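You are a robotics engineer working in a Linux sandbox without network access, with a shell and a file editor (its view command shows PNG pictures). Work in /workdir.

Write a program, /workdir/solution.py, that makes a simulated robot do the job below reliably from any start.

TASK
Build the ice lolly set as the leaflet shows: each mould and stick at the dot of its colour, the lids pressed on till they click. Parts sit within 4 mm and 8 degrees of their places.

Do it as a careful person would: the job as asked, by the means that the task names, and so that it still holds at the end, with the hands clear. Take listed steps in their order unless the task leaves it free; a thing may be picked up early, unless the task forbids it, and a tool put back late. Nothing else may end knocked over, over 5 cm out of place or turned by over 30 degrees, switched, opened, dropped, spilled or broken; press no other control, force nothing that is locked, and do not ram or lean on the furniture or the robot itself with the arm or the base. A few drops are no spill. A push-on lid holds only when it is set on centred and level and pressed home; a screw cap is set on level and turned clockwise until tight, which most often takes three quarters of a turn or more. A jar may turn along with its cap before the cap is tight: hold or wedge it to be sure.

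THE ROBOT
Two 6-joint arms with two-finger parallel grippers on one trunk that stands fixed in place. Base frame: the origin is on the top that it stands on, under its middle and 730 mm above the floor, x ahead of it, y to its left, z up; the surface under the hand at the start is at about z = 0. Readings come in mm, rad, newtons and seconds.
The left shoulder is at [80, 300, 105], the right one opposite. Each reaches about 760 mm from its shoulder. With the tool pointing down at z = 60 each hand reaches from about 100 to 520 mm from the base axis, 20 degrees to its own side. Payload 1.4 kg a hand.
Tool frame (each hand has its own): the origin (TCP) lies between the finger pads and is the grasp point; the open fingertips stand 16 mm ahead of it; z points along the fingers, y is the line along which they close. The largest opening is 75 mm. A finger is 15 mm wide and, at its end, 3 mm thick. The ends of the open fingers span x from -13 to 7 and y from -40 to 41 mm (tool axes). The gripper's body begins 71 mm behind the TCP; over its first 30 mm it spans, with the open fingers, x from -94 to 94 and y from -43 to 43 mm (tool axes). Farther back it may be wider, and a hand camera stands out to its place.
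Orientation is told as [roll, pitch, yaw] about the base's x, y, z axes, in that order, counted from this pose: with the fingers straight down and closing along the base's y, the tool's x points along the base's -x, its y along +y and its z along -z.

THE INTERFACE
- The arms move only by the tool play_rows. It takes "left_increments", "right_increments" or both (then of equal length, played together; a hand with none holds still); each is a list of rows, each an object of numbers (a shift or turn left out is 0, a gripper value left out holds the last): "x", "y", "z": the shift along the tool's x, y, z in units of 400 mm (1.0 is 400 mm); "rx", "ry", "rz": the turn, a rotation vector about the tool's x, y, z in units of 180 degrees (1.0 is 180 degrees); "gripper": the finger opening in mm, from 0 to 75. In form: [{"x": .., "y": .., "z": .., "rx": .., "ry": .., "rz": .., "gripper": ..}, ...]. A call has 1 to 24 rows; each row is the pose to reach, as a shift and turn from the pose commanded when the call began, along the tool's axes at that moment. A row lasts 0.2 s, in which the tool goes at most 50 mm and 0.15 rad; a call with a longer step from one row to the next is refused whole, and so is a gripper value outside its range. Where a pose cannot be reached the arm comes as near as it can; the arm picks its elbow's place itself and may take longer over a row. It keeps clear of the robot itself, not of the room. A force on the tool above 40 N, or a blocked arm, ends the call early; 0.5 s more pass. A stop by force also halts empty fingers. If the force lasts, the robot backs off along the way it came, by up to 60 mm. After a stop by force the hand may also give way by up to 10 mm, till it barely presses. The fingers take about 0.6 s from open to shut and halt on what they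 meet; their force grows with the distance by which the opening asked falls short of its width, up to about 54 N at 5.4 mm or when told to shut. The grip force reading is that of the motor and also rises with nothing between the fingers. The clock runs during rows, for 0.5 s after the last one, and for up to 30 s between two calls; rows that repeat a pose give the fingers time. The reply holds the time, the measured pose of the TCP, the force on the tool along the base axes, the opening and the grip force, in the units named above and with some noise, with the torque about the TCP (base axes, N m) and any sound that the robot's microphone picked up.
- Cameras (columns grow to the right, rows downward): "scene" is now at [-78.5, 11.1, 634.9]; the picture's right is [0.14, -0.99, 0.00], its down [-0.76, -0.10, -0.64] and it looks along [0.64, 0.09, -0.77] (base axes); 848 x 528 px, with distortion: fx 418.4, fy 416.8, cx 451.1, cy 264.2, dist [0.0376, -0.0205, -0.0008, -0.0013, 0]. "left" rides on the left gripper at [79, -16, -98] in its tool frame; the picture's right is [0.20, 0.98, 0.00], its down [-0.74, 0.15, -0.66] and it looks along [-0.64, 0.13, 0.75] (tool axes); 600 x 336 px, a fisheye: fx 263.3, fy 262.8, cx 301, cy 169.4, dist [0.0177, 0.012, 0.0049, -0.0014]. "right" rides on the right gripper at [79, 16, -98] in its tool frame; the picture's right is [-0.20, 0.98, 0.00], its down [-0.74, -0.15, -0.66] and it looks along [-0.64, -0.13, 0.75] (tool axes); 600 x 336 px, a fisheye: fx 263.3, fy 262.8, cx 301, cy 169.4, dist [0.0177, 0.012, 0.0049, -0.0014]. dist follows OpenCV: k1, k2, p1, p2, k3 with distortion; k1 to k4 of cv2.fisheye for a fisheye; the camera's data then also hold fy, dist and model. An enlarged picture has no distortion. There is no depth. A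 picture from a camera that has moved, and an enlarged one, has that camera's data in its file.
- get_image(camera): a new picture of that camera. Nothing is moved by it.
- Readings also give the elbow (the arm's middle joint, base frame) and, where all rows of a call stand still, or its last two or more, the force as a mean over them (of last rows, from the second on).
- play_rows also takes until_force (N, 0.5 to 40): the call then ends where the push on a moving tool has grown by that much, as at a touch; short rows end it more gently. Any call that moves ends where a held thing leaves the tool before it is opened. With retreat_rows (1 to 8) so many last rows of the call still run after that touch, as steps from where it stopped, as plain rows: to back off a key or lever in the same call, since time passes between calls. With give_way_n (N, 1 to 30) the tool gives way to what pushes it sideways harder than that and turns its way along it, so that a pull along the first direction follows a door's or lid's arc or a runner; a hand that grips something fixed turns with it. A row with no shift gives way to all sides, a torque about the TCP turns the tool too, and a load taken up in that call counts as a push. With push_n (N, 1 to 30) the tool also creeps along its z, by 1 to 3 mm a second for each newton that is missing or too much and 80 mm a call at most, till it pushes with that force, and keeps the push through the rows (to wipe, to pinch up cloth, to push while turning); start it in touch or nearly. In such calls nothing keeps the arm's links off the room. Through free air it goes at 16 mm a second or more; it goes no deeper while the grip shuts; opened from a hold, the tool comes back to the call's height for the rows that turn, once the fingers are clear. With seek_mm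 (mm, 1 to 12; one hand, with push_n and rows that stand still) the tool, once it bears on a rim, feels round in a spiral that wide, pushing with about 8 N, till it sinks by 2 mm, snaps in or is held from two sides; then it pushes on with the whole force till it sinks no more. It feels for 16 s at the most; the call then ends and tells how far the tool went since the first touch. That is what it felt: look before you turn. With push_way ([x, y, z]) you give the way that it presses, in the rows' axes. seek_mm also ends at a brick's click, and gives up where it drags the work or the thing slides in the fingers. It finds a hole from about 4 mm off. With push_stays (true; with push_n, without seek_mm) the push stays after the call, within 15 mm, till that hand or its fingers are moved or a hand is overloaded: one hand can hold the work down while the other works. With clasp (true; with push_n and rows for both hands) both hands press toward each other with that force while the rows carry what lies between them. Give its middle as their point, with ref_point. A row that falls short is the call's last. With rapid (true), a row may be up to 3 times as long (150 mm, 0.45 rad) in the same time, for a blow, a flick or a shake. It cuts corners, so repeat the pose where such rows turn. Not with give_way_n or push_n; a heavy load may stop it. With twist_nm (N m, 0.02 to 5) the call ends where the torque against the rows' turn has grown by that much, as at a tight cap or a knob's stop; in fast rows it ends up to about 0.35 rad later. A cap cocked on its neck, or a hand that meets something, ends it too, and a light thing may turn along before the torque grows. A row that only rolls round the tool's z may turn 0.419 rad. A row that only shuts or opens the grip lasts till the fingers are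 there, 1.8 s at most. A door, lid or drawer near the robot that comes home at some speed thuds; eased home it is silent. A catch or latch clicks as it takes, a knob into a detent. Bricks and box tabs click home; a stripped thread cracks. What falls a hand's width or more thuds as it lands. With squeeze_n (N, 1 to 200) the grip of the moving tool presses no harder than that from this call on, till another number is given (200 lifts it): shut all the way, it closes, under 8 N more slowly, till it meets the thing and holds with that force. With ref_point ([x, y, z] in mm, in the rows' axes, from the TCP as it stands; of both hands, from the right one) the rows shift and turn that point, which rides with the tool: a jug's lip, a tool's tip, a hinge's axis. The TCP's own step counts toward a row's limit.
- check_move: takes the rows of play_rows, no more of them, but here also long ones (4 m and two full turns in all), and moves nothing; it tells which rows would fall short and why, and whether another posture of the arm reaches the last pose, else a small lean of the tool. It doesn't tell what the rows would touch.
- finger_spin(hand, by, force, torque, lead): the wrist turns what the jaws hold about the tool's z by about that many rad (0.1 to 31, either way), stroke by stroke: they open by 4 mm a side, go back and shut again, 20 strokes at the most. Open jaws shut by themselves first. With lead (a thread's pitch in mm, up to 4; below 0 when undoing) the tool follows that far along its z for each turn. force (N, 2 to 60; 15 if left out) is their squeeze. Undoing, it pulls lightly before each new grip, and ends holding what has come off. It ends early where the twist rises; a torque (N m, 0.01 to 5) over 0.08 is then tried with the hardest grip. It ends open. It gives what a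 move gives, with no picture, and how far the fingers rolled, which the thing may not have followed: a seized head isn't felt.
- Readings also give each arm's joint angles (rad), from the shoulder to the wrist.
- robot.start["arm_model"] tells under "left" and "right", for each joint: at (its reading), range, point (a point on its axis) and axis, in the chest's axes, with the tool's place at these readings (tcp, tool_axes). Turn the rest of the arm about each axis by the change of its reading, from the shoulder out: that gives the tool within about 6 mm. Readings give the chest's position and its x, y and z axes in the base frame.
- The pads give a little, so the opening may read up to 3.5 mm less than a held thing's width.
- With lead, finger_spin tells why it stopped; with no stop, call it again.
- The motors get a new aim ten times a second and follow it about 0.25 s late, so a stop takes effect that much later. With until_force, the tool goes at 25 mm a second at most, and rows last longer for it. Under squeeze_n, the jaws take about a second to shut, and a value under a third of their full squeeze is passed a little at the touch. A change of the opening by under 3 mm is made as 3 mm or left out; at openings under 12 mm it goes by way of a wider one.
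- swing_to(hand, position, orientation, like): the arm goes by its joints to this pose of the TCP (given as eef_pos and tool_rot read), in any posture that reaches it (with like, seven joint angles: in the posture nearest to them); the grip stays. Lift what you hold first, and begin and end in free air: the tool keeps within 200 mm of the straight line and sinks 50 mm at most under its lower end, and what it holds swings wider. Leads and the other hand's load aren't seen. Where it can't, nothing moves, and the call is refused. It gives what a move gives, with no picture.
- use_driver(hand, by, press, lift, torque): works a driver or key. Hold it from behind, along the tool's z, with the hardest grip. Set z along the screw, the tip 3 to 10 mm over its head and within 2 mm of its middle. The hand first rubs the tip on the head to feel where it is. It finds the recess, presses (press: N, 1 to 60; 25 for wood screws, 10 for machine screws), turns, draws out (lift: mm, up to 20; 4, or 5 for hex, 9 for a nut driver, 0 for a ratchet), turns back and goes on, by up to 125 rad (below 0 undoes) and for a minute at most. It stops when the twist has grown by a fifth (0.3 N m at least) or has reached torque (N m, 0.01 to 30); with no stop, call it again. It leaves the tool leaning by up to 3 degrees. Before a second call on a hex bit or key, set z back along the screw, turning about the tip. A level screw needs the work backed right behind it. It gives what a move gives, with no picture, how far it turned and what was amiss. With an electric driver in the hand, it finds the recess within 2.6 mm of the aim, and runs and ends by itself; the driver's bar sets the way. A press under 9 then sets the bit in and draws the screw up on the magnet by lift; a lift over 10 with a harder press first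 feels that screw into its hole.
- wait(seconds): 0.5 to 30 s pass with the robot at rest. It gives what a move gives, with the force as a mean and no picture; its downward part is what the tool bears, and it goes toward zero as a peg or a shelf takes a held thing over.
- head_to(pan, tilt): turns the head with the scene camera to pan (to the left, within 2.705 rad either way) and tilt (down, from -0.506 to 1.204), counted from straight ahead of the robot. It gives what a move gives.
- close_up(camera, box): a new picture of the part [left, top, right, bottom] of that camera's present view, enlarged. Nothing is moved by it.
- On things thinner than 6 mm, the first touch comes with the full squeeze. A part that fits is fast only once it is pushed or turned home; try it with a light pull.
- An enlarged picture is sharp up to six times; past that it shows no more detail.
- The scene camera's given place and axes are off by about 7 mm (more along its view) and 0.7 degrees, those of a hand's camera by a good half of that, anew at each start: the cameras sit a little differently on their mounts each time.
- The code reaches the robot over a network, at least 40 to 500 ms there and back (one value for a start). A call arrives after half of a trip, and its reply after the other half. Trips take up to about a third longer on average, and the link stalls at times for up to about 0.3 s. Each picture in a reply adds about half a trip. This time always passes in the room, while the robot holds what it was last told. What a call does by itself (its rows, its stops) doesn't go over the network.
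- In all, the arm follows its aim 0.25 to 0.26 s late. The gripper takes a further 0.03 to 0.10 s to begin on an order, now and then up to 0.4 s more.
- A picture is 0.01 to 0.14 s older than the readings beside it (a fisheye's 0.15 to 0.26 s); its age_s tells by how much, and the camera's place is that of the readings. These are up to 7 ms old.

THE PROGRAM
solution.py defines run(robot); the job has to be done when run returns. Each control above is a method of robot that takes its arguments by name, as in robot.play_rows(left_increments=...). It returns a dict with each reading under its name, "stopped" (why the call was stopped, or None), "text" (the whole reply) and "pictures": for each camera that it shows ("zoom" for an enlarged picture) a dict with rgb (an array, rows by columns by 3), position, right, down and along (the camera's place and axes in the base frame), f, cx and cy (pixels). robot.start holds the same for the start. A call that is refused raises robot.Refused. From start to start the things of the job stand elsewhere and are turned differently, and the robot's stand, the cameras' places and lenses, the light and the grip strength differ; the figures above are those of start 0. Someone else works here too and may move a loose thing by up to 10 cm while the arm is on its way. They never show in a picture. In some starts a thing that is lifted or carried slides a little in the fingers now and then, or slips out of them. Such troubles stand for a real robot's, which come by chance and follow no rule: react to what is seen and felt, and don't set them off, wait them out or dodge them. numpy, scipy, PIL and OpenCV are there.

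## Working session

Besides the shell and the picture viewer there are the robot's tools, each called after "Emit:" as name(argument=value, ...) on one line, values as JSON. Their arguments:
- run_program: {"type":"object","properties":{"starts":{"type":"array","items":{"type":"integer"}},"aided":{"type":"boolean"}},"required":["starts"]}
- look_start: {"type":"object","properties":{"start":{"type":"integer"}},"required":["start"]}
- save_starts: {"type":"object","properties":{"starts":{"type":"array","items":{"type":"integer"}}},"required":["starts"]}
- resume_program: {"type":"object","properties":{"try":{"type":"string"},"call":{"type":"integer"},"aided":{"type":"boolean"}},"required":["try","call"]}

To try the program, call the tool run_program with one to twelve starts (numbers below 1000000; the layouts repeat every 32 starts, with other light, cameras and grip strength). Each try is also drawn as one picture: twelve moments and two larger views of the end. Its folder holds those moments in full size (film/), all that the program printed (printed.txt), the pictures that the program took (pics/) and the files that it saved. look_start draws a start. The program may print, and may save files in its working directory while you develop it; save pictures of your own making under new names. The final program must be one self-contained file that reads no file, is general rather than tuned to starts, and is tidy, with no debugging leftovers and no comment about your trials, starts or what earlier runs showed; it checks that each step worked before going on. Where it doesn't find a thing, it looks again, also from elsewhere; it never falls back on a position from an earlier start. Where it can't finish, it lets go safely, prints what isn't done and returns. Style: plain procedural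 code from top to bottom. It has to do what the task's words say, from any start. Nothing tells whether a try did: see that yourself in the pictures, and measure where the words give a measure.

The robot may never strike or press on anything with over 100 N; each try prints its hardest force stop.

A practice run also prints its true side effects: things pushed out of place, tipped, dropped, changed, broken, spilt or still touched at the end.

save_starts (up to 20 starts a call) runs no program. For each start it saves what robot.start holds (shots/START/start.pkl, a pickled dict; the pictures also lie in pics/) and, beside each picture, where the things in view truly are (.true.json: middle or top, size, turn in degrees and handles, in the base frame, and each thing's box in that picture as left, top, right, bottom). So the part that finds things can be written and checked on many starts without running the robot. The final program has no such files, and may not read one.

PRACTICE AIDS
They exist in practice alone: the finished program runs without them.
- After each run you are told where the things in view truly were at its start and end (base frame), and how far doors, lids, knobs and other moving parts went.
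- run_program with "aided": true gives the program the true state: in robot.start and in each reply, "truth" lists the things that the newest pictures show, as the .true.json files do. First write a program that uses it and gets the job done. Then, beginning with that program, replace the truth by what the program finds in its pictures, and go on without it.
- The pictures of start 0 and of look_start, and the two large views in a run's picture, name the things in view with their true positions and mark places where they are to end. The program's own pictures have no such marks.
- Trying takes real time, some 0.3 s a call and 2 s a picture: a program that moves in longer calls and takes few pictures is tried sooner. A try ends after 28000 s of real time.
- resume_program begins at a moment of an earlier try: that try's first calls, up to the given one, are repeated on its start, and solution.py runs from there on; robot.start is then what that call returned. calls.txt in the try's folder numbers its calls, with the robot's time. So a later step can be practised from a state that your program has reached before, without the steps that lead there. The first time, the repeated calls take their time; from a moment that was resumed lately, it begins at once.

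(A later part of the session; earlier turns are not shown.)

```bash
cd /workdir; ls; wc -l src/*.py; cat src/p3*.py src/p6*.py
```

```text
dev
pics
runs
shots
solution.py
src
src_bak1
src_bak2
src_bak3
src_bak4
src_bak5
src_bak6
start0
tmp
    97 src/p1_geometry.py
   196 src/p2_shapes.py
   167 src/p3_arm.py
   262 src/p4_vision.py
   389 src/p5_survey.py
   268 src/p6_motion.py
   242 src/p7_plan.py
   547 src/p8_work.py
  2168 total
# ---------------------------------------------------------------- the arms

SIDE = {"left": 1, "right": -1}
FINGERS_DOWN = spin(Y, np.pi)
# Joints here: shoulder yaw, shoulder pitch, elbow, wrist pitch, wrist swing, wrist roll.
JOINT_AXES = np.array([Z, Y, Y, Y, X, Z])
JOINT_PLACES = [pose((60, 0, 105)), pose((20, 0, 0)), pose((0, 0, 264), -Y * np.pi / 2),
                pose((245, 0, 60), -Y * np.pi / 2), pose((0, 0, -74)), pose()]
TOOL_PLACE = pose((-44, 0, -166.3), Y * np.pi)
JOINT_LOW = np.array([-2.0, -1.2, 0.45, -1.535, -1.4, -2.059])
JOINT_HIGH = np.array([2.0, 2.059, 2.7, 1.535, 1.4, 2.059])
STIFFNESS = np.array([80, 80, 80, 10, 10, 10.0])                  # N m a rad
PLAY = np.array([0.14, 0.03, 0.02, 0.04, 0.08, 0.05]) * DEG       # how far a link trails its motor
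SAG = np.array([0, 0.05, 0.05, 0.35, 0.5, 0]) * DEG               # its bend for each N m of weight
FRICTION = np.array([0.25, 0.2, 0.15, 0.44, 0.5, 0.36]) * DEG     # how far a motor trails its command,
DRAG = np.array([0, 0.072, 0.068, 0.1, 0.1, 0]) * DEG             # and how much farther for each N m of weight
GUARDED = np.array([(-47, 0, -48, 85), (87, 0, -111, 38), (0, 0, 0, 25.0)])     # balls round the hand
LINK_MASSES = [(1, 1.2, (0, 0, 132)), (2, 1.0, (130, 0, 55)), (3, 0.45, (20, 0, -60)), (4, 0.4, (0, 0, -20)),
               (5, 0.6, (0, 0, -80))]


def link_poses(q, hand):
    """The poses of the six links and of the tool; q may hold many postures."""
    T, links = pose(Y * 300 * SIDE[hand]), []
    for k in range(6):
        T = T @ JOINT_PLACES[k] @ spin(JOINT_AXES[k], q[..., k])
        links.append(T)
    return np.stack(links + [T @ TOOL_PLACE], -3)


def tool_pose(q, hand):
    return link_poses(q, hand)[..., 6, :, :]


def joints_for(T, hand):
    """The joint angles that put the tool at T; out of reach, the elbow's lies beyond its range."""
    wrist = T @ inv(TOOL_PLACE)
    place = wrist[..., :3, 3] - JOINT_PLACES[0][:3, 3] - Y * 300 * SIDE[hand]
    yaw = heading(place)
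    M = spin(Z, -yaw) @ wrist
    pitch = np.arctan2(M[..., 0, 2], M[..., 2, 2])
    out, up = norm(place[..., :2], axis=-1) - 20 + 74 * np.sin(pitch), place[..., 2] + 74 * np.cos(pitch)
    forearm = np.hypot(245, 60)
    cosine = (out ** 2 + up ** 2 - 264 ** 2 - forearm ** 2) / (2 * 264 * forearm)
    bend = np.arccos(np.clip(cosine, -1, 1))
    shoulder = np.arctan2(out, up) - np.arctan2(forearm * np.sin(bend), 264 + forearm * np.cos(bend))
    elbow = bend + np.arctan2(60, 245) - np.maximum(cosine - 1, 0)
    return np.stack([yaw, shoulder, elbow, (pitch - shoulder - elbow) % (2 * np.pi) - np.pi,
                     np.arcsin(np.clip(-M[..., 1, 2], -1, 1)), np.arctan2(M[..., 1, 0], M[..., 1, 1])], -1)


def joint_room(q):
    """How far the joints are from their nearest end."""
    return np.minimum(q - JOINT_LOW, JOINT_HIGH - q).min(-1)


def body_room(q):
    """How far the hand is from where the robot halts it, short of its own shoulder and upper arm."""
    links, gaps = link_poses(q, "left"), []
    for k, low, high, radius in ((0, -105, -26, 66), (1, 0, 264, 30)):
        balls = placed(inv(links[..., k, :, :]) @ links[..., 6, :, :], GUARDED)
        balls[..., 2] -= np.clip(balls[..., 2], low, high)
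        gaps.append((norm(balls[..., :3], axis=-1) - balls[..., 3] - radius).min(-1))
    return np.minimum(*gaps)


def room_at(q):
    """How far the arm can go on from this posture, in rad."""
    return np.minimum(joint_room(q), body_room(q) / 150)


def joint_torques(links, point, force):
    """The torques (N m) that a force at a point gives about the six joints."""
    axes = np.einsum("jab,jb->ja", links[:6, :3, :3], JOINT_AXES)
    return (np.cross(point - links[:6, :3, 3], force) * axes).sum(1) / 1000


def weight_torques(q, hand):
    links = link_poses(q, hand)
    return sum(joint_torques(links, carry(links[k], at), -9.81 * mass * Z) * (np.arange(6) <= k)
               for k, mass, at in LINK_MASSES)


def sag_at(q, hand):
    return SAG * weight_torques(q, hand)


def link_angles(arm, T):
    """The angles at which the links truly stand when the tool is at T."""
    return joints_for(inv(arm.fix) @ T, arm.hand)


def motor_angles(arm, angles):
    """The readings at which the links stand at these angles, apart from the joints' play."""
    return angles - arm.zero - sag_at(angles, arm.hand)


def note_tool(arm, read):
    """Takes in a reading of the tool's pose, and works out where the arm truly is."""
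    q = joints_for(read, arm.hand)
    arm.trail = np.clip(arm.trail - (q - arm.q), -PLAY, PLAY)
    arm.q = q
    arm.angles = q + arm.zero + arm.trail + sag_at(q, arm.hand)
    arm.T = arm.fix @ tool_pose(arm.angles, arm.hand)
    if arm.held is not None:
        arm.held.T = arm.T @ arm.grasp


def read_tool(reply, hand):
    roll, pitch, yaw = reply[hand + "_tool_rot"]
    return pose(reply[hand + "_eef_pos"], Z * yaw) @ spin(Y, pitch) @ spin(X, roll) @ FINGERS_DOWN


def camera_pose(picture):
    u, _, v = np.linalg.svd(np.array([picture["right"], picture["down"], picture["along"]]).T)
    out = pose(picture["position"])
    out[:3, :3] = u @ v
    return out


def new_arm(start, hand):
    read = read_tool(start, hand)
    q, mount = joints_for(read, hand), inv(read) @ camera_pose(start["pictures"][hand])
    return Record(hand=hand, q=q, angles=q, command=q, T=read, opening=start[hand + "_opening"], zero=np.zeros(6),
                  trail=np.zeros(6), bias=np.zeros(6), stand=np.eye(4), fix=np.eye(4), told_mount=mount, mount=mount,
                  doubt=30, astray=False, held=None, grasp=None, width=0)


def leaning(place, yaw, tilt):
    """The tool at a place, its fingers leaning by tilt toward the heading yaw, the camera behind."""
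    return pose(place, Z * yaw) @ spin(Y, -tilt) @ FINGERS_DOWN


def finger_shape(side):
    """A wedge whose pad lies at y = 0. Its sections: z, how far back it reaches along x, its thickness."""
    sections = [(-70, -96, 26), (-50, -96, 24), (-40, -66, 19), (-26, -46, 13), (-12, -31, 7), (-3, -22, 5),
                (5, -14, 4), (11, -8, 3.5), (16, -3, 3)]
    boxes = [(low[0], high[0], 7 - (low[1] + high[1]) / 2, low[2], 3.5 + (low[1] + high[1]) / 4, side * low[2] / 2)
             for low, high in zip(sections, sections[1:])]
    rings = [square(z, 9 - back, thick + 1, ((7 + back) / 2, side * thick / 2)) for z, back, thick in sections]
    return shape(boxes, [loft(rings)])


for _side in (1, -1):
    SHAPES["finger", _side] = finger_shape(_side)
    SHAPES["palm", _side] = shape([(-89, -63, 102, 86, -44, 0), (-109, -85, 24, 32, -82, 0), (-200, -88, 60, 60, -43, 0),
                                   (-126, -110, 100, 16, 30, -10 * _side), (-127, -95, 31, 31, 87, -17 * _side)])
SHAPES["wrist"] = shape([(-106, -40, 130, 64, 34, 0), (-45, 35, 76, 85)])
SHAPES["forearm"] = shape([(20, 100, 300, 80, 120, 0)])
SHAPES["upper arm"] = shape([(0, 300, 66, 86)])


def hand_parts(arm, tool, opening):
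    fingers = [thing(("finger", side), T=tool @ slide(Y, side * opening / 2)) for side in (1, -1)]
    return fingers + [thing(("palm", SIDE[arm.hand]), T=tool)]


def arm_parts(arm, links, opening):
    """The arm's parts as things, from the fingers up; links may hold many postures."""
    limbs = [thing(kind, T=links[..., k, :, :]) for k, kind in ((3, "wrist"), (2, "forearm"), (1, "upper arm"))]
    return hand_parts(arm, links[..., 6, :, :], opening) + limbs


def parts_now(arm):
    return arm_parts(arm, arm.fix @ link_poses(arm.angles, arm.hand), arm.opening)


# ---------------------------------------------------------------- keeping clear

def balls_of(item):
    return placed(item.T, item.shape.balls)


def arm_balls(arm, angles, opening, loaded=False):
    links = arm.fix @ link_poses(angles, arm.hand)
    parts = arm_parts(arm, links, opening)[:5]
    if loaded:
        parts.append(thing(arm.held.kind, T=links[..., 6, :, :] @ arm.grasp))
    return np.concatenate([balls_of(part) for part in parts], -2)


def clearance(balls, things, most=40.0):
    """For each set of balls, how near it comes to any of the things."""
    flat = balls.reshape(-1, 4).astype(np.float32)
    gaps = np.full(len(flat), most, np.float32)
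    for item in things:
        M = inv(item.T).astype(np.float32)
        local = flat[:, :3] @ M[:3, :3].T + M[:3, 3]
        outside = np.abs(local - np.float32(item.shape.middle)) - np.float32(item.shape.half)
        near = np.flatnonzero(np.maximum(np.maximum(outside[:, 0], outside[:, 1]), outside[:, 2]) - flat[:, 3] < gaps)
        local, least = local[near].T, gaps[near] + flat[near, 3]
        for middle, half in zip(np.float32(item.shape.box_middles), np.float32(item.shape.box_halves)):
            outside = np.abs(local - middle[:, None]) - half[:, None]
            least = np.minimum(least, norm(np.maximum(outside, 0), axis=0) + np.minimum(outside.max(0), 0))
        gaps[near] = least - flat[near, 3]
    return gaps.reshape(balls.shape[:-1]).min(-1, initial=most)


def other_arm(job, arm):
    return job.arms["left" if arm.hand == "right" else "right"]


def obstacles(job, but=None):
    return job.room + [item for item in everything(job) if item is not but]


# ---------------------------------------------------------------- moving

class Stuck(Exception):
    """A step did not work."""


PARKED = np.array([0, -0.6, 1.25, 1.45, 0, 0])


def take_in(job, reply):
    for hand, arm in job.arms.items():
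        note_tool(arm, read_tool(reply, hand))
        arm.opening = reply[hand + "_opening"]
    job.clicks += "snap" in reply["text"] or "click" in reply["text"]
    job.touching = "leant on" in reply["text"]


def swing(job, arm):
    """Rows count from the commanded pose, which a stop leaves unknown. This commands it outright, where that can be done."""
    T = tool_pose(arm.command, arm.hand) @ inv(FINGERS_DOWN)
    turn = np.array([np.arctan2(T[2, 1], T[2, 2]), -np.arcsin(T[2, 0]), heading(T[:3, 0])])
    with suppress(job.robot.Refused):
        take_in(job, job.robot.swing_to(hand=arm.hand, position=T[:3, 3].tolist(), orientation=turn.tolist()))
        arm.astray = False


def rows_for(arm, commands):
    return [dict(zip(("x", "y", "z", "rx", "ry", "rz"), np.r_[step[:3, 3] / 400, turn_of(step) / np.pi].tolist()))
            for step in inv(tool_pose(arm.command, arm.hand)) @ tool_pose(commands, arm.hand)]


def allowed(job, arm, T):
    """Whether the robot lets the tool go to this pose, as it keeps clear of itself."""
    rows = rows_for(arm, motor_angles(arm, link_angles(arm, T))[None])
    return "no clear posture" not in job.robot.check_move(**{arm.hand + "_increments": rows})["text"]


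def play(job, arm, commands, opening=None, **options):
    """Takes the motors through these angles, a row for each."""
    commands = between(arm, [arm.command, *commands], 40)[1:]
    for part in np.split(commands, range(24, len(commands), 24)):
        rows = rows_for(arm, part)
        if opening is not None:
            rows[0]["gripper"] = float(np.clip(opening, 0, 75))
        try:
            reply = job.robot.play_rows(**{arm.hand + "_increments": rows}, **options)
        except job.robot.Refused as why:
            raise Stuck(f"the {arm.hand} arm refuses: {why}")
        take_in(job, reply)
        if reply["stopped"] or "out of reach" in reply["text"]:
            arm.command, arm.astray = arm.q, True
            raise Stuck(f"the {arm.hand} arm was stopped: {reply['stopped'] or 'out of reach'}")
        arm.command = part[-1]


def between(arm, corners, step):
    """Postures from corner to corner, so close that the tool goes about step mm from one to the next."""
    way = [corners[0]]
    for a, b in zip(corners, corners[1:]):
        tools = tool_pose(np.linspace(a, b, 7), arm.hand)
        length = 6 * (np.array([gap_between(A, B) for A, B in zip(tools, tools[1:])]) * (1, 280)).max()
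        way += list(np.linspace(a, b, int(max(length, 150 * np.abs(b - a).max()) / step) + 2)[1:])
    return np.array(way)


def route(job, arm, goal, opening):
    """Postures from the present one to the goal that keep clear of everything, and their clearances."""
    things = obstacles(job, arm.held) + parts_now(other_arm(job, arm))
    up = -np.eye(6)[1]
    vias = [[]] + [[arm.angles + a * up, goal + b * up] for a, b in ((0.1, 0.1), (0.22, 0.22), (0.4, 0.4), (0.6, 0.6))]
    for _ in range(60):
        lifts, shake = job.random.uniform(0, 0.5, (2, 1)), job.random.normal(0, (0.15, 0.05, 0.15, 0.2, 0.2, 0.2), (2, 6))
        vias.append(list(np.array([arm.angles, goal]) + lifts * up + shake * job.random.uniform(0.2, 1.5)))
    trials = []
    for via in vias:
        way = between(arm, [arm.angles] + [np.clip(q, JOINT_LOW + 0.08, JOINT_HIGH - 0.08) for q in via] + [goal], 11)
        gaps = clearance(arm_balls(arm, way, opening, arm.held is not None), things, 80) - arm.doubt
        gaps = np.minimum(gaps, body_room(way - arm.zero))
        gone = 2.0 * np.arange(len(way))
        wanted = np.minimum(22, np.minimum(gaps[0] + gone, gaps[-1] + gone[::-1]) - 2)
        trials.append(((wanted - gaps).max(), way, gaps))
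        if trials[-1][0] <= 0:
            break
    _, way, gaps = min(trials, key=lambda trial: trial[0])
    if gaps.min() < min(6, gaps[0] - 1.5, gaps[-1] - 1.5):
        raise Stuck(f"the {arm.hand} arm has no free way")
    return way, gaps


def yielding(arm, angles, force):
    """How far the soft joints have to be commanded past this posture to push down with this force."""
    links = arm.fix @ link_poses(angles, arm.hand)
    point = links[6, :3, 3] if arm.held is None else carry(links[6] @ arm.grasp, arm.held.shape.middle)
    return joint_torques(links, point, -Z * force) / STIFFNESS


def drive(job, arm, way, opening=None, force=0):
    """Takes the links through these postures. Each command leads its joint by what the friction will keep back."""
    gone, commands = np.zeros(6), []
    for before, angles in zip([arm.angles, *way], way):
        gone = angles - before + gone * (gone * (angles - before) > 0)
        friction = FRICTION + PLAY + DRAG * np.abs(weight_torques(angles, arm.hand))
        lead = friction * np.tanh(gone / (0.2 * DEG)) + yielding(arm, angles, force)
        commands.append(motor_angles(arm, angles) + arm.bias + lead)
    if joint_room(np.array(commands)).min() < -0.06:
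        raise Stuck(f"the {arm.hand} arm cannot reach that far")
    play(job, arm, np.clip(commands, JOINT_LOW + 0.005, JOINT_HIGH - 0.005), opening)
    if np.abs(way[-1] - arm.angles).max() < 0.7 * DEG:
        arm.bias = np.clip(arm.bias + 0.2 * (way[-1] - arm.angles), -0.4 * DEG, 0.4 * DEG)


def travel(job, arm, goal, opening=None):
    """Goes to a posture through free air, slowly where it comes near to things."""
    if arm.astray:
        swing(job, arm)
    arm.fix = arm.stand
    way, gaps = route(job, arm, goal, max(arm.opening, opening or 0))
    kept = [k for k in range(1, len(way)) if k % 3 == 0 or gaps[max(k - 2, 0):k + 3].min() < 25 or k >= len(way) - 2]
    drive(job, arm, way[kept], opening)
    check_hold(arm)


def park(job, arm):
    if np.abs(arm.angles - PARKED).max() > 0.15:
        travel(job, arm, PARKED)


def park_both(job):
    for arm in job.arms.values():
        park(job, arm)


def reach(job, arm, T, step=10, force=0):
    """Goes straight to a pose nearby, bearing down with this force."""
    distance, angle = gap_between(arm.T, T)
    count = int(max(distance / step, angle / 0.06)) + 1
    drive(job, arm, link_angles(arm, np.array([blend(arm.T, T, (k + 1) / count) for k in range(count)])), force=force)


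def settle(job, arm, T, within=0.7, tries=4):
    """Reaches till the fingers, or the foot of what they hold, are there. Gives what is left to go."""
    point = np.zeros(3) if arm.held is None else arm.grasp[:3, 3]
    for _ in range(tries):
        reach(job, arm, T)
        if job.touching:
            raise Stuck(f"the {arm.hand} arm touches something")
        left = carry(T, point) - carry(arm.T, point)
        if norm(left * (1, 1, 0.4)) < within and gap_between(arm.T, T)[1] < within * DEG:
            break
    return left


def set_fingers(job, arm, opening, squeeze=200):
    play(job, arm, [arm.command] * 2, opening, squeeze_n=squeeze)


def lost_hold(arm):
    return arm.held is not None and arm.opening < min(3, arm.width - 3)


def check_hold(arm):
    if lost_hold(arm):
        raise Stuck(f"the {arm.held.colour} {arm.held.kind} has left the fingers")


# ---------------------------------------------------------------- calibrating an arm

def viewpoints(job, arm, points, count):
    """Postures, unlike one another, from which the hand's camera sees most of the points past the fingers."""
    yaw, tilt, swing, across, down, far = job.random.uniform((-2.4, -0.4, -0.5, -0.6, -0.45, 170),
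                                                             (2.4, 0.6, 0.5, 0.6, 0.4, 340), (20000, 6)).T
    tools = spin(Z, yaw) @ spin(Y, -tilt) @ spin(X, swing) @ FINGERS_DOWN
    cameras = tools @ arm.mount @ spin(Y, across) @ spin(X, -down)
    tools[:, :3, 3] = points.mean(0) - cameras[:, :3, 3] - far[:, None] * cameras[:, :3, 2]
    angles = link_angles(arm, tools)
    view = wide_view(job, arm.hand)
    uv = project(view, (inv(tools @ arm.mount) @ np.c_[points, np.ones(len(points))].T)[:, :3].transpose(0, 2, 1))
    fingers = cv2.dilate(covered(view, parts_now(arm)[:3], view.image.shape[:2]), np.ones((15, 15)))
    shown = in_picture(view, uv, 25) & (np.abs(uv[..., 0] - view.lens["cx"]) < 230)
    shown[shown] = fingers[tuple(np.int32(uv[shown]).T[::-1])] == 0
    angles = angles[(room_at(angles) > 0.12) & (np.abs(angles[:, 4]) < 0.7) & (shown.mean(1) > 0.85)][:500]
    angles = angles[clearance(arm_balls(arm, angles, arm.opening), obstacles(job), 80) > 50]
    chosen = [np.median(angles, 0)] if len(angles) else []
    for _ in range(min(count, len(angles))):
        apart = norm((angles[:, None] - chosen) * (3, 2, 2, 1.5, 1.5, 1), axis=2).min(1)
        chosen.append(angles[apart.argmin() if len(chosen) == 1 else apart.argmax()])
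    return chosen[1:]


def fit_arm(job, arm, sightings):
    """The joints' zeros, the camera's mount and the arm's stand that explain where its camera was seen to be."""
    doubt = np.r_[np.full(6, 0.04), spread(3, 3, 0.35, 0.35), spread(1.5, 0.5, 0.1, 0.35)]

    def misfit(x):
        arm.zero, arm.mount, arm.stand = x[:6], arm.told_mount @ pose(x[6:9], x[9:12]), nudge(job.base.T, x[12:])
        cameras = [arm.stand @ tool_pose(angles + arm.zero, arm.hand) @ arm.mount for angles, _ in sightings]
        offs = [offset(job.base.T, seen @ inv(camera)) for (_, seen), camera in zip(sightings, cameras)]
        return np.r_[(offs / spread(0.5, 0.5, 0.25, 0.15)).ravel(), x / doubt]

    misfit(least_squares(misfit, np.zeros(18), x_scale=doubt, loss="soft_l1", f_scale=2).x)
    arm.fix = arm.stand
    note_tool(arm, tool_pose(arm.q, arm.hand))


def calibrate(job, arm):
    """Looks at the base from several sides to learn where the camera and fingers truly are; says whether it could."""
    dots, sightings, arm.doubt = dots_on(job.base, job.dots), [], 30
    points = np.vstack([carry(job.base.T, square(PLATE, 270, 70))] + [dot.T[:3, 3] for dot in dots])
    set_fingers(job, arm, 15)
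    for angles in viewpoints(job, arm, points, 14):
        travel(job, arm, angles)
        take_in(job, job.robot.wait(seconds=0.5))
        view = wide_view(job, arm.hand)
        seen = base_by_dots(job, view)
        if seen is None:
            continue
        view.T = job.base.T @ inv(seen) @ view.T
        fit([view], [job.base] + dots, [freedom([view], job.base.T, spread(8, 15, 3, 3))], everything(job),
            (6, 4, 3, 2, 1.5, 1, 0.7, 0.5))
        if job.base.match > 0.55:
            sightings.append((arm.angles - arm.zero, view.T))
            fit_arm(job, arm, sightings)
            arm.doubt = max(0, 24 - 6 * len(sightings))
        if len(sightings) == 8:
            break
    park(job, arm)
    return len(sightings) >= 5
```

```bash
cd /workdir; cat src/p8*.py
```

```text
# ---------------------------------------------------------------- handling parts

def stand_of(job):
    return [job.base] + [item for item in job.parts if item.seat is not None]


def slip_of(arm, share=1.0):
    """How the held part may have moved: mostly along the pads, and turning between them. A thin one lies flat on them."""
    tilt = (0.15 if arm.width < 11 else 1.5 * share) * DEG
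    return freedom([arm.held], arm.T, (3 * share, 0.8 * share, 3 * share, tilt, 5 * share * DEG, tilt))


def look(job, arm, points, targets, freedoms, rough=()):
    """Fits the targets to close views from the hand and from the head, and puts the hand's pose right."""
    views = [close_view(job, camera, points) for camera in (arm.hand, "scene")]
    riders = [views[0]] + ([] if arm.held is None else [arm.held])
    doubt = spread(1 + norm(arm.T[:2, 3] - job.base.T[:2, 3]) / 120, 1.2, 0.3, 0.3)
    cameras = [freedom(riders, arm.T, doubt), freedom(views[1:], arm.T, spread(0.5, 0.5, 0.02, 0.02))]
    fit(views, targets, freedoms + cameras, everything(job), rough=rough)
    T = views[0].T @ inv(arm.mount)
    arm.fix, arm.T = T @ inv(arm.T) @ arm.fix, T
    if arm.held is not None:
        arm.grasp = inv(T) @ arm.held.T
    return views


def plain_to_see(item):
    return item.match > 0.55 and item.support > 0.45 * item.seen and item.seen > 0.8 * item.shape.radius


def around(item, margin):
    return corners_of(item) + margin * unit(corners_of(item) - middle_of(item))


def try_poses(job, views, item, poses, play):
    """While the item does not fit the views well, fits it from each of these poses, and keeps the best."""
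    best = item.support, item.match, item.seen, item.T
    for (reaches, rough), T in product([((), ()), ((3, 2, 2, 1.2), ()), ((3, 2, 2, 1.2), (9, 6, 4))], poses):
        if best[1] < 0.78:
            item.T = T
            fit(views, [item], [play()], everything(job), reaches + (0.7, 0.4, 0.3), rough)
            best = max(best, (item.support, item.match, item.seen, item.T), key=lambda trial: trial[0])
    item.support, item.match, item.seen, item.T = best


def see_held(job, arm, *others):
    """Finds how the part lies in the fingers, also where it has slid or lies in one of the other ways."""
    item, expected = arm.held, arm.grasp
    views = look(job, arm, around(item, 12), [item], [slip_of(arm)])
    slips = [(0, 0, turn) for turn in (0, 18, -18, 45, -45)] + [(8, 0, 0), (-8, 0, 0), (0, 8, 0), (0, -8, 0)]
    grasps = [*others] + [pose((x, 0, z), Y * turn * DEG) @ expected for x, z, turn in slips]
    try_poses(job, views, item, arm.T @ grasps, lambda: slip_of(arm, 3))
    arm.grasp = inv(arm.T) @ item.T if plain_to_see(item) else expected
    item.T = arm.T @ arm.grasp
    return views


def take_hold(job, arm, item, grip):
    """Shuts the fingers on the item, which comes into line with them, and checks that they hold it."""
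    set_fingers(job, arm, 0, 45)
    if not max(grip.width - 5, 1) < arm.opening < grip.opening - SPARE + 3:
        set_fingers(job, arm, grip.opening)
        raise Stuck(f"the fingers missed the {item.colour} {item.kind}")
    off = offset(arm.T, item.T @ grip.coming @ inv(arm.T)) * (1, 0, 1, 0, 1, 0)
    arm.held, arm.width, arm.grasp, item.sunk = item, grip.width, pose(off[:3], off[3:]) @ inv(grip.tool), -1


def present_grip(arm):
    return np.rec.array([(inv(arm.grasp), arm.width, inv(arm.grasp), arm.width + SPARE, 0)], GRIP)


def let_go(job, arm):
    set_fingers(job, arm, arm.width + 9)
    arm.held = None


def come_to(job, arm, item, tool, opening):
    """Takes the hand to just over a pose in the item's axes, after a close look at the item."""
    expected = item.T
    travel(job, arm, link_angles(arm, above(arm, item.T @ tool, STANDOFF)), opening)
    settle(job, arm, above(arm, item.T @ tool, STANDOFF - 8), 3, 2)
    loose = 0.1 if in_holder(item) else 1
    views = look(job, arm, around(item, 12), [item], [play_of(item, 4, 0.5, 2 * loose, 4 * loose)], (5,))
    try_poses(job, views, item, [expected], lambda: play_of(item, 12, 3, 10 * loose, 12 * loose))
    check_side(views, item, everything(job))
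    if not plain_to_see(item):
        forget(job, item)
        if job.failures % 2:
            survey(job, arm.hand)
        raise Stuck(f"the {item.colour} {item.kind} is not where it was")
    if not alike_poses(item.kind, item.T, expected, 9, 12 * DEG):
        raise Stuck(f"the {item.colour} {item.kind} has moved")
    settle(job, arm, above(arm, item.T @ tool, 24), 1.5, 3)


def leave(job, arm, item, T):
    """Takes the hand off the item, and sees whether it lies at T."""
    reach(job, arm, above(arm, arm.T, STANDOFF))
    item.T, item.shifts = T, item.shifts + 1
    put_at_rest(job, item)
    look(job, arm, around(item, 25), [item], [play_of(item, 4, 0.5, 2, 4)])
    if not plain_to_see(item):
        forget(job, item)


def drag(job, arm, item, touch, shift):
    come_to(job, arm, item, touch, 0)
    T = item.T @ touch
    settle(job, arm, raised(T, 5), 1.2, 3)
    reach(job, arm, raised(T, -2), 3)
    press(job, arm, 3)
    reach(job, arm, arm.T, force=3)
    reach(job, arm, shift @ T, 4, force=3)
    leave(job, arm, item, shift @ item.T)


def foot_shows(view, item):
    uv = pixels(view, carry(item.T, np.outer(range(6, 20), Z)))
    return (likeness(colours_at(view, uv[None]), item.colour, pale=True) * in_picture(view, uv)).mean() > 0.5


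def pick(job, arm, item, grip):
    come_to(job, arm, item, grip.coming, grip.opening)
    lying, lift, may_jam = item.T, lift_for(job, item) + 4, in_holder(item)
    if norm(settle(job, arm, lying @ grip.coming, 1.1, 4)) > 5:
        raise Stuck(f"something is in the way of the {item.colour} {item.kind}")
    take_hold(job, arm, item, grip)
    T = pose(np.clip((lying - arm.T @ arm.grasp)[:3, 3], -2, 2)) @ arm.T
    reach(job, arm, above(arm, T, max(lift, STANDOFF), lift), 7)
    check_hold(arm)
    views = see_held(job, arm, inv(grip.coming) @ grip.tool @ arm.grasp)
    if may_jam and item.match < 0.85 and not any(foot_shows(view, item) for view in views):
        settle(job, arm, T, 1.5, 2)
        let_go(job, arm)
        leave(job, arm, item, lying)
        raise Stuck(f"the {item.colour} stick jams in its holder and lifts the tray")


def hand_over(job, plan):
    """The other hand takes the part, which is held up for it."""
    item, giver, taker, grip = plan.item, plan.arm, other_arm(job, plan.arm), plan.second
    travel(job, giver, link_angles(giver, plan.meeting @ inv(giver.grasp)))
    see_held(job, giver)
    travel(job, taker, link_angles(taker, item.T @ grip.tool @ slide(Z, -STANDOFF)), grip.opening)
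    look(job, taker, around(item, 12), [item], [play_of(item, 2, 2, 2, 2)], (4,))
    giver.grasp = inv(giver.T) @ item.T
    check_hold(giver)
    if not plain_to_see(item):
        raise Stuck(f"the {taker.hand} camera does not make out the {item.colour} {item.kind}")
    settle(job, taker, item.T @ grip.tool @ slide(Z, -22), 1.5, 3)
    if norm(settle(job, taker, item.T @ grip.tool, 0.8, 3)) > 4:
        raise Stuck("the hands are in each other's way")
    take_hold(job, taker, item, grip)
    let_go(job, giver)
    reach(job, giver, giver.T @ slide(Z, -STANDOFF))
    check_hold(taker)
    park(job, giver)
    see_held(job, taker)


def find_stand(job):
    """Finds the base anew, with all that stands on it; says whether it has moved."""
    stand, before = stand_of(job), job.base.T
    T = base_by_dots(job, wide_view(job, "scene"))
    if T is not None and gap_between(T, before)[0] > 4:
        for item in stand:
            item.T = T @ inv(before) @ item.T
    view = close_view(job, "scene", around(job.base, 25))
    dots = dots_on(job.base, job.dots)
    marks = dots + [job.base] + seated(job, "deck")
    fit([view], marks, [freedom(stand + dots, job.base.T, spread(8, 0.01, 0.002, 3))], everything(job),
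        (4, 3, 2, 1.2, 0.7, 0.4, 0.3))
    if sum(plain_to_see(mark) * (1 if mark.kind == "dot" else 3) for mark in marks) < 3:
        raise Stuck("the stand is not to be seen")
    return norm(corners_of(job.base) - carry(before, job.base.shape.corners), axis=1).max() > 2


def aim(job, arm, x, afresh):
    """Looks at the held part together with its seat and all that stands near. Gives the tool's pose for the part to be home.

    From close by the part hides its seat, which is then taken to be much where it was seen before.
    """
    item, hosts = arm.held, hosts_of(job, arm.held.kind, x)
    marks = [mark for kind in KINDS for mark in seated(job, kind) if abs(mark.seat - x) < 45 or "deck" in (kind, item.kind)]
    for mark in marks if afresh else ():
        if mark.kind != "deck":
            mark.T = nearest_pose(mark, seat_pose(job, mark.kind, mark.seat))
    sway = np.array([1.3, 0.7, 0.2, 0.7 * DEG, 1 * DEG, 0.8 * DEG]) * (1 if afresh else 0.35)
    freedoms = [slip_of(arm, 0.5), freedom(stand_of(job), job.base.T, spread(1, 0.02, 0.01, 0.3))]
    freedoms += [freedom([mark], mark.T @ pose(mark.shape.middle), sway) for mark in marks]
    mouth = carry(drawn_pose(job, item.kind, x), square(KINDS[item.kind].depth - 12, 70, 70))
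    expected = arm.grasp
    views = look(job, arm, np.vstack([around(item, 6), mouth]), [item, job.base] + marks, freedoms)
    try_poses(job, views, item, [arm.T @ expected], lambda: slip_of(arm, 0.5))
    arm.grasp = inv(arm.T) @ item.T
    if afresh and any(host.match < 0.35 and host.seen > host.shape.radius for host in hosts):
        raise Stuck(f"the seat of the {item.colour} {item.kind} is not as it was")
    if not plain_to_see(item):
        see_held(job, arm)
    if not plain_to_see(item):
        raise Stuck(f"the {item.colour} {item.kind} does not show in the fingers")
    return nearest_pose(item, seat_pose(job, item.kind, x)) @ inv(arm.grasp)


def press(job, arm, force):
    """Pushes straight down with about this force, and eases off again."""
    bent = np.clip(arm.q + yielding(arm, arm.angles, force), JOINT_LOW, JOINT_HIGH)
    play(job, arm, list(between(arm, [arm.command, bent], 7)[1:]))
    play(job, arm, list(between(arm, [arm.command, arm.q], 15)[1:]))


def height_over(arm, home):
    """How far the held part still has to go down."""
    return (arm.T @ arm.grasp - home @ arm.grasp)[2, 3]


def press_on(job, arm, home):
    """Presses the lid harder and harder till it clicks, unless it stands on the mould's rim."""
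    clicks = job.clicks
    reach(job, arm, raised(home, -1), 3)
    for force in (8, 22, 31, 40):
        if job.clicks == clicks and (force < 10 or height_over(arm, home) < 4):
            press(job, arm, force)
    return job.clicks > clicks


def slide_in(job, arm, home, depth):
    """Lowers the part in stages, with a light push wherever it sticks. A stick that binds in its slot is left to slide home."""
    for height in [depth - 4] * (arm.held.kind == "stick") + [*range(depth - 14, 3, -13), 0]:
        settle(job, arm, raised(home, height - 1.5), 1.2, 2)
        if arm.held.kind == "stick" and height + 3 < height_over(arm, home) < depth - 11:
            reach(job, arm, raised(home, height_over(arm, home)))
            return True
        for force in (4, 8, 13):
            if height_over(arm, home) > (height + 3 if height else 1) and (force < 10 or height_over(arm, home) < depth - 3):
                press(job, arm, force)
        if height_over(arm, home) > height + 3:
            return False
    return True


def insert(job, arm, sight, goal, depth):
    """Lines the part up by sight over its goal and lowers it in, this deep. Where it sticks, it is lifted for a new try."""
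    for _ in range(3):
        home = sight(job, arm, goal, afresh=True)
        settle(job, arm, raised(home, depth + 14), 2, 2)
        for _ in range(3):
            settle(job, arm, raised(home, depth + 5), 1.2, 3)
            before, home = home, sight(job, arm, goal, afresh=False)
            if norm((home @ arm.grasp - before @ arm.grasp)[:3, 3] * (1, 1, 0.5)) < 1.8:
                break
        settle(job, arm, raised(home, depth + 2), 0.6 if depth < 30 else 0.9, 7)
        if press_on(job, arm, home) if arm.held.kind == "lid" else slide_in(job, arm, home, depth):
            return let_go(job, arm)
        reach(job, arm, raised(home, depth + 20), 7)
    raise Stuck(f"the {arm.held.colour} {arm.held.kind} does not go in")


def in_place(job, item, x):
    T = drawn_pose(job, item.kind, x)
    level = abs(middle_of(item)[2] - carry(T, item.shape.middle)[2]) < 2
    return plain_to_see(item) and level and alike_poses(item.kind, item.T, T, 4.5, (12 if item.kind == "filler" else 6) * DEG)


def place(job, arm, x):
    item = arm.held
    for _ in range(3):
        costs, goals = seat_costs(job, arm, item, x, present_grip(arm), -2)
        if not np.isfinite(costs[0]):
            raise Stuck(f"the {item.colour} {item.kind} lies badly in the fingers")
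        travel(job, arm, link_angles(arm, raised(goals[0] @ inv(arm.grasp), KINDS[item.kind].depth + 20)))
        if not find_stand(job):
            break
    insert(job, arm, aim, x, KINDS[item.kind].depth)
    item.seat = x
    reach(job, arm, above(arm, arm.T, STANDOFF))
    item.T = nearest_pose(item, seat_pose(job, item.kind, x))
    marks = [item] + (hosts_of(job, item.kind, x) or [job.base])
    views = look(job, arm, around(item, 25), marks, [play_of(item, 2, 2, 3, 3)])
    if item.kind != "lid" and not in_place(job, item, x):
        item.seat = None
        try_poses(job, views, item, [raised(item.T, height) for height in (0, 8)], lambda: play_of(item, 8, 8, 10, 10))
        if not plain_to_see(item):
            forget(job, item)
        raise Stuck(f"the {item.colour} {item.kind} is not in its place")


def free_spot(job, arm, x):
    """A pose in which the held part can be let go on the table, and from which it is easy to bring to its seat."""
    item, kind, count = arm.held, KINDS[arm.held.kind], 2500
    things, held_at = obstacles(job, item), item.T
    for ways, drop in ((kind.steady, 0), (kind.steady, 6), ([0], 0), (kind.steady, 15), (range(len(kind.rests)), 30)):
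        rests = np.array([resting(item.kind, None, kind.rests[k] @ same, 0, np.zeros(3)).T for k in ways for same in kind.same])
        poses = spin(Z, job.random.uniform(-np.pi, np.pi, count)) @ rests[job.random.integers(len(rests), size=count)]
        poses[:, :2, 3] += job.random.uniform((130, -450), (520, 450), (count, 2))
        free = clearance(balls_of(thing(item.kind, T=poses)), [other for other in things if other.kind != "table"], 70)
        poses, free = raised(poses[free > 15], drop), free[free > 15]
        costs = awkwardness(arm, poses @ inv(arm.grasp), np.full(len(poses), arm.width + 9), 8, things) - free / 30
        trials = []
        for k in best_few(costs + (poses[:, 2, 2] < 0.9), 12):
            item.T = raised(poses[k], -drop)
            trials.append((costs[k] + min(plan_for(job, item, x, False).cost, 7), k))
        item.T = held_at
        if trials:
            return poses[min(trials)[1]]
    raise Stuck(f"there is no room to put the {item.colour} {item.kind} down")


def aim_at_holder(job, arm, place, afresh):
    """Looks at the held stick and the tray. Gives the tool's pose for the stick to stand at this place in the tray's axes."""
    item, tray = arm.held, stick_trays(job)[0]
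    marks = [tray] + list(filter(in_holder, job.parts))
    look(job, arm, np.vstack([around(item, 6), carry(tray.T @ place, square(0, 120, 60))]), [item] + marks,
         [slip_of(arm, 1 if afresh else 0.5), freedom(marks, tray.T @ place, spread(2, 0.01, 0.002, 1))])
    if not plain_to_see(item) or tray.match < 0.5:
        raise Stuck(f"the {item.colour} stick does not show over its holder")
    return tray.T @ place @ inv(arm.grasp)


def put_in_holder(job, arm, T):
    """Stands the held stick in the holder at T."""
    item, tray = arm.held, stick_trays(job)[0]
    place = inv(tray.T) @ T
    travel(job, arm, link_angles(arm, raised(T @ inv(arm.grasp), HOLDER + 20)))
    insert(job, arm, aim_at_holder, place, HOLDER)
    leave(job, arm, item, tray.T @ place)


def put_down(job, arm):
    """Sets the held part on a free spot of the table, or a stick in a holder if it can."""
    item, x = arm.held, seat_for(job, arm.held)
    plan = plan_by_holder(job, item, x, arm, present_grip(arm))
    if plan.cost < np.inf and job.failures < 7:
        return put_in_holder(job, arm, plan.holder)
    T = free_spot(job, arm, x)
    travel(job, arm, link_angles(arm, above(arm, T @ inv(arm.grasp), STANDOFF)))
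    settle(job, arm, raised(T @ inv(arm.grasp), 6), 1.5, 3)
    settle(job, arm, raised(T @ inv(arm.grasp), -2), 1, 3)
    let_go(job, arm)
    leave(job, arm, item, T)


# ---------------------------------------------------------------- the job

AHEAD, ASIDE = (0, 0.9), [(0.7, 0.95), (-0.7, 0.95), (0, 1.2)]      # the head's pan and tilt


def empty_seats(job):
    """The seats that are still empty in the first unfinished step, each as kind, colour and place along the base."""
    row = list(zip(job.dots, SEATS))[::-1]
    steps = {"frame": [("blue", x) for x in SOCKETS], "deck": [("blue", 0)], "mould": row,
             "lid": [("white", x) for _, x in row], "stick": row, "filler": [("pink", FILLER_SEAT)]}
    for kind, seats in steps.items():
        empty = [(kind, colour, x) for colour, x in seats if not seated(job, kind, x)]
        if empty:
            return empty
    return []


def seat_for(job, item):
    return next(x for _, colour, x in empty_seats(job) if colour == item.colour)


def back_off(job, arm):
    """Where the hand is close to something, takes it up or back, whichever leaves it more room."""
    things = obstacles(job, arm.held) + parts_now(other_arm(job, arm))
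    poses = [arm.T, above(arm, arm.T, 35), arm.T @ pose(-Z * 35)]
    gaps = clearance(arm_balls(arm, link_angles(arm, np.array(poses)), arm.opening, arm.held is not None), things)
    if gaps[0] < 8:
        reach(job, arm, poses[1] if gaps[1] > min(gaps[2], 4) else poses[2])


def clear_hands(job):
    """After a step that failed: backs the hands off and parks the empty ones. Gives the arm that holds a part, if any."""
    take_in(job, job.robot.wait(seconds=1))
    for arm in sorted(job.arms.values(), key=lambda arm: arm.held is not None):
        if lost_hold(arm):
            forget(job, arm.held)
            arm.held = None
        back_off(job, arm)
        if arm.held is None:
            park(job, arm)
    return next((arm for arm in job.arms.values() if arm.held is not None), None)


def go_on_with(job, arm):
    """Tries again to seat the held part, first as it is and then with the other hand. Failing that, puts it down."""
    item, x = arm.held, seat_for(job, arm.held)
    see_held(job, arm)
    if job.failures < 3 and np.isfinite(seat_costs(job, arm, item, x, present_grip(arm), -2)[0][0]):
        return place(job, arm, x)
    plan = cheapest(plan_passing(job, item, x, arm, present_grip(arm)))
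    if job.failures > 4 or plan.cost == np.inf:
        return put_down(job, arm)
    hand_over(job, plan)
    place(job, other_arm(job, arm), x)


def all_found(job):
    return not any(missing(job, colour) for colour in WANTED)


def look_round(job, ways):
    """Looks for the parts that are not known with the head, ahead first and then these other ways."""
    survey(job, "scene")
    if ways and not all_found(job):
        for pan, tilt in ways:
            if not all_found(job):
                turn_head(job, pan, tilt)
                survey(job, "scene")
        turn_head(job, *AHEAD)
        wide_view(job, "scene")


def look_from_above(job, colour, kind):
    """Looks for a part with the hands' cameras, over the stand and over each patch of the table."""
    for spot in [middle_of(job.base)[:2]] + [(x, side * y) for y in (170, 420) for x in (240, 460) for side in (1, -1)]:
        arm = job.arms["left" if spot[1] > 0 else "right"]
        for angles in viewpoints(job, arm, square(20, 200, 200, spot), 2):
            if kind in missing(job, colour):
                travel(job, arm, angles)
                take_in(job, job.robot.wait(seconds=0.5))
                survey(job, arm.hand)
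        park(job, arm)


def find_in_seats(job):
    """A part that is missing may have dropped into its seat. A lid there has yet to be pressed on."""
    for kind, colour, x in empty_seats(job):
        if kind in missing(job, colour):
            item = thing(kind, colour, seat_pose(job, kind, x))
            view = close_view(job, "scene", around(item, 25))
            fit([view], [item], [play_of(item, 2, 2, 3, 3)], everything(job))
            if plain_to_see(item):
                job.parts.append(item)


def take_stock(job):
    """Makes sure that the loose parts lie where they are thought to, and looks for those that don't."""
    forget_the_gone(job)
    if not all_found(job):
        park_both(job)
        find_stand(job)
        find_in_seats(job)
        look_round(job, ASIDE if job.failures else [])
    find_stick_tray(job)
    for kind, colour, x in empty_seats(job):
        if job.failures > 1 and kind in missing(job, colour):
            look_from_above(job, colour, kind)
        for item in loose_parts(job):
            if (item.kind, item.colour) == (kind, colour) and kind != "lid" and in_place(job, item, x):
                item.seat = x


def turn_head(job, pan, tilt):
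    take_in(job, job.robot.head_to(pan=pan, tilt=tilt))


def prepare(job):
    """Finds the base, the room and the parts, and calibrates both arms."""
    turn_head(job, *AHEAD)
    for arm in job.arms.values():
        play(job, arm, [PARKED])
    for pan, tilt in [AHEAD] + ASIDE:
        turn_head(job, pan, tilt)
        if find_base(job):
            break
    else:
        raise Stuck("the base is not to be seen")
    turn_head(job, *AHEAD)
    view = wide_view(job, "scene")
    find_room(job, view)
    look_round(job, ASIDE)
    find_trays(job, view)
    for arm in job.arms.values():
        for _ in range(3):
            seen, moved = calibrate(job, arm), find_stand(job)
            if seen and not moved:
                break
        else:
            raise Stuck(f"the {arm.hand} camera does not make out the base")


def fill_a_seat(job):
    plan = choose(job, empty_seats(job))
    arm = plan.arm
    park(job, other_arm(job, arm))
    if hasattr(plan, "shift"):
        return drag(job, arm, plan.item, plan.touch, plan.shift)
    pick(job, arm, plan.item, plan.grip)
    if plan.meeting is not None:
        hand_over(job, plan)
        arm = other_arm(job, arm)
    if plan.x is None:
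        put_down(job, arm)
    else:
        place(job, arm, plan.x)


def build(job):
    for _ in range(70):
        try:
            holder = clear_hands(job) if job.failures else None
            if holder is not None:
                go_on_with(job, holder)
            else:
                take_stock(job)
                if not empty_seats(job):
                    return
                fill_a_seat(job)
            job.failures = 0
        except Stuck as why:
            job.failures += 1
            if job.failures > 7:
                raise
            print("Trying again:", why)


def finish(job):
    """Takes the hands clear, and tells what is not done."""
    if job.base is not None:
        for _ in range(3):
            try:
                holder = clear_hands(job)
                if holder is not None:
                    put_down(job, holder)
                    park(job, holder)
                break
            except Stuck as why:
                print("The hands are not yet clear:", why)
    left = [f"{item.colour} {item.kind}" for item in loose_parts(job)]
    left += [f"{colour} {kind} (not found)" for colour in WANTED for kind in missing(job, colour)]
    print("Not in place: " + ", ".join(left) if left else "The set is built.")


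def run(robot):
    job = Record(robot=robot, arms={hand: new_arm(robot.start, hand) for hand in SIDE}, white={}, lenses={},
                 scene_mount=np.eye(4), room=[thing("table", T=UPRIGHT), thing("trunk", T=UPRIGHT)], fixtures=[],
                 parts=[], base=None, dots=None, clicks=0, failures=0, random=np.random.default_rng(0))
    try:
        prepare(job)
        build(job)
    except Stuck as why:
        print("Giving up:", why)
    finish(job)
```

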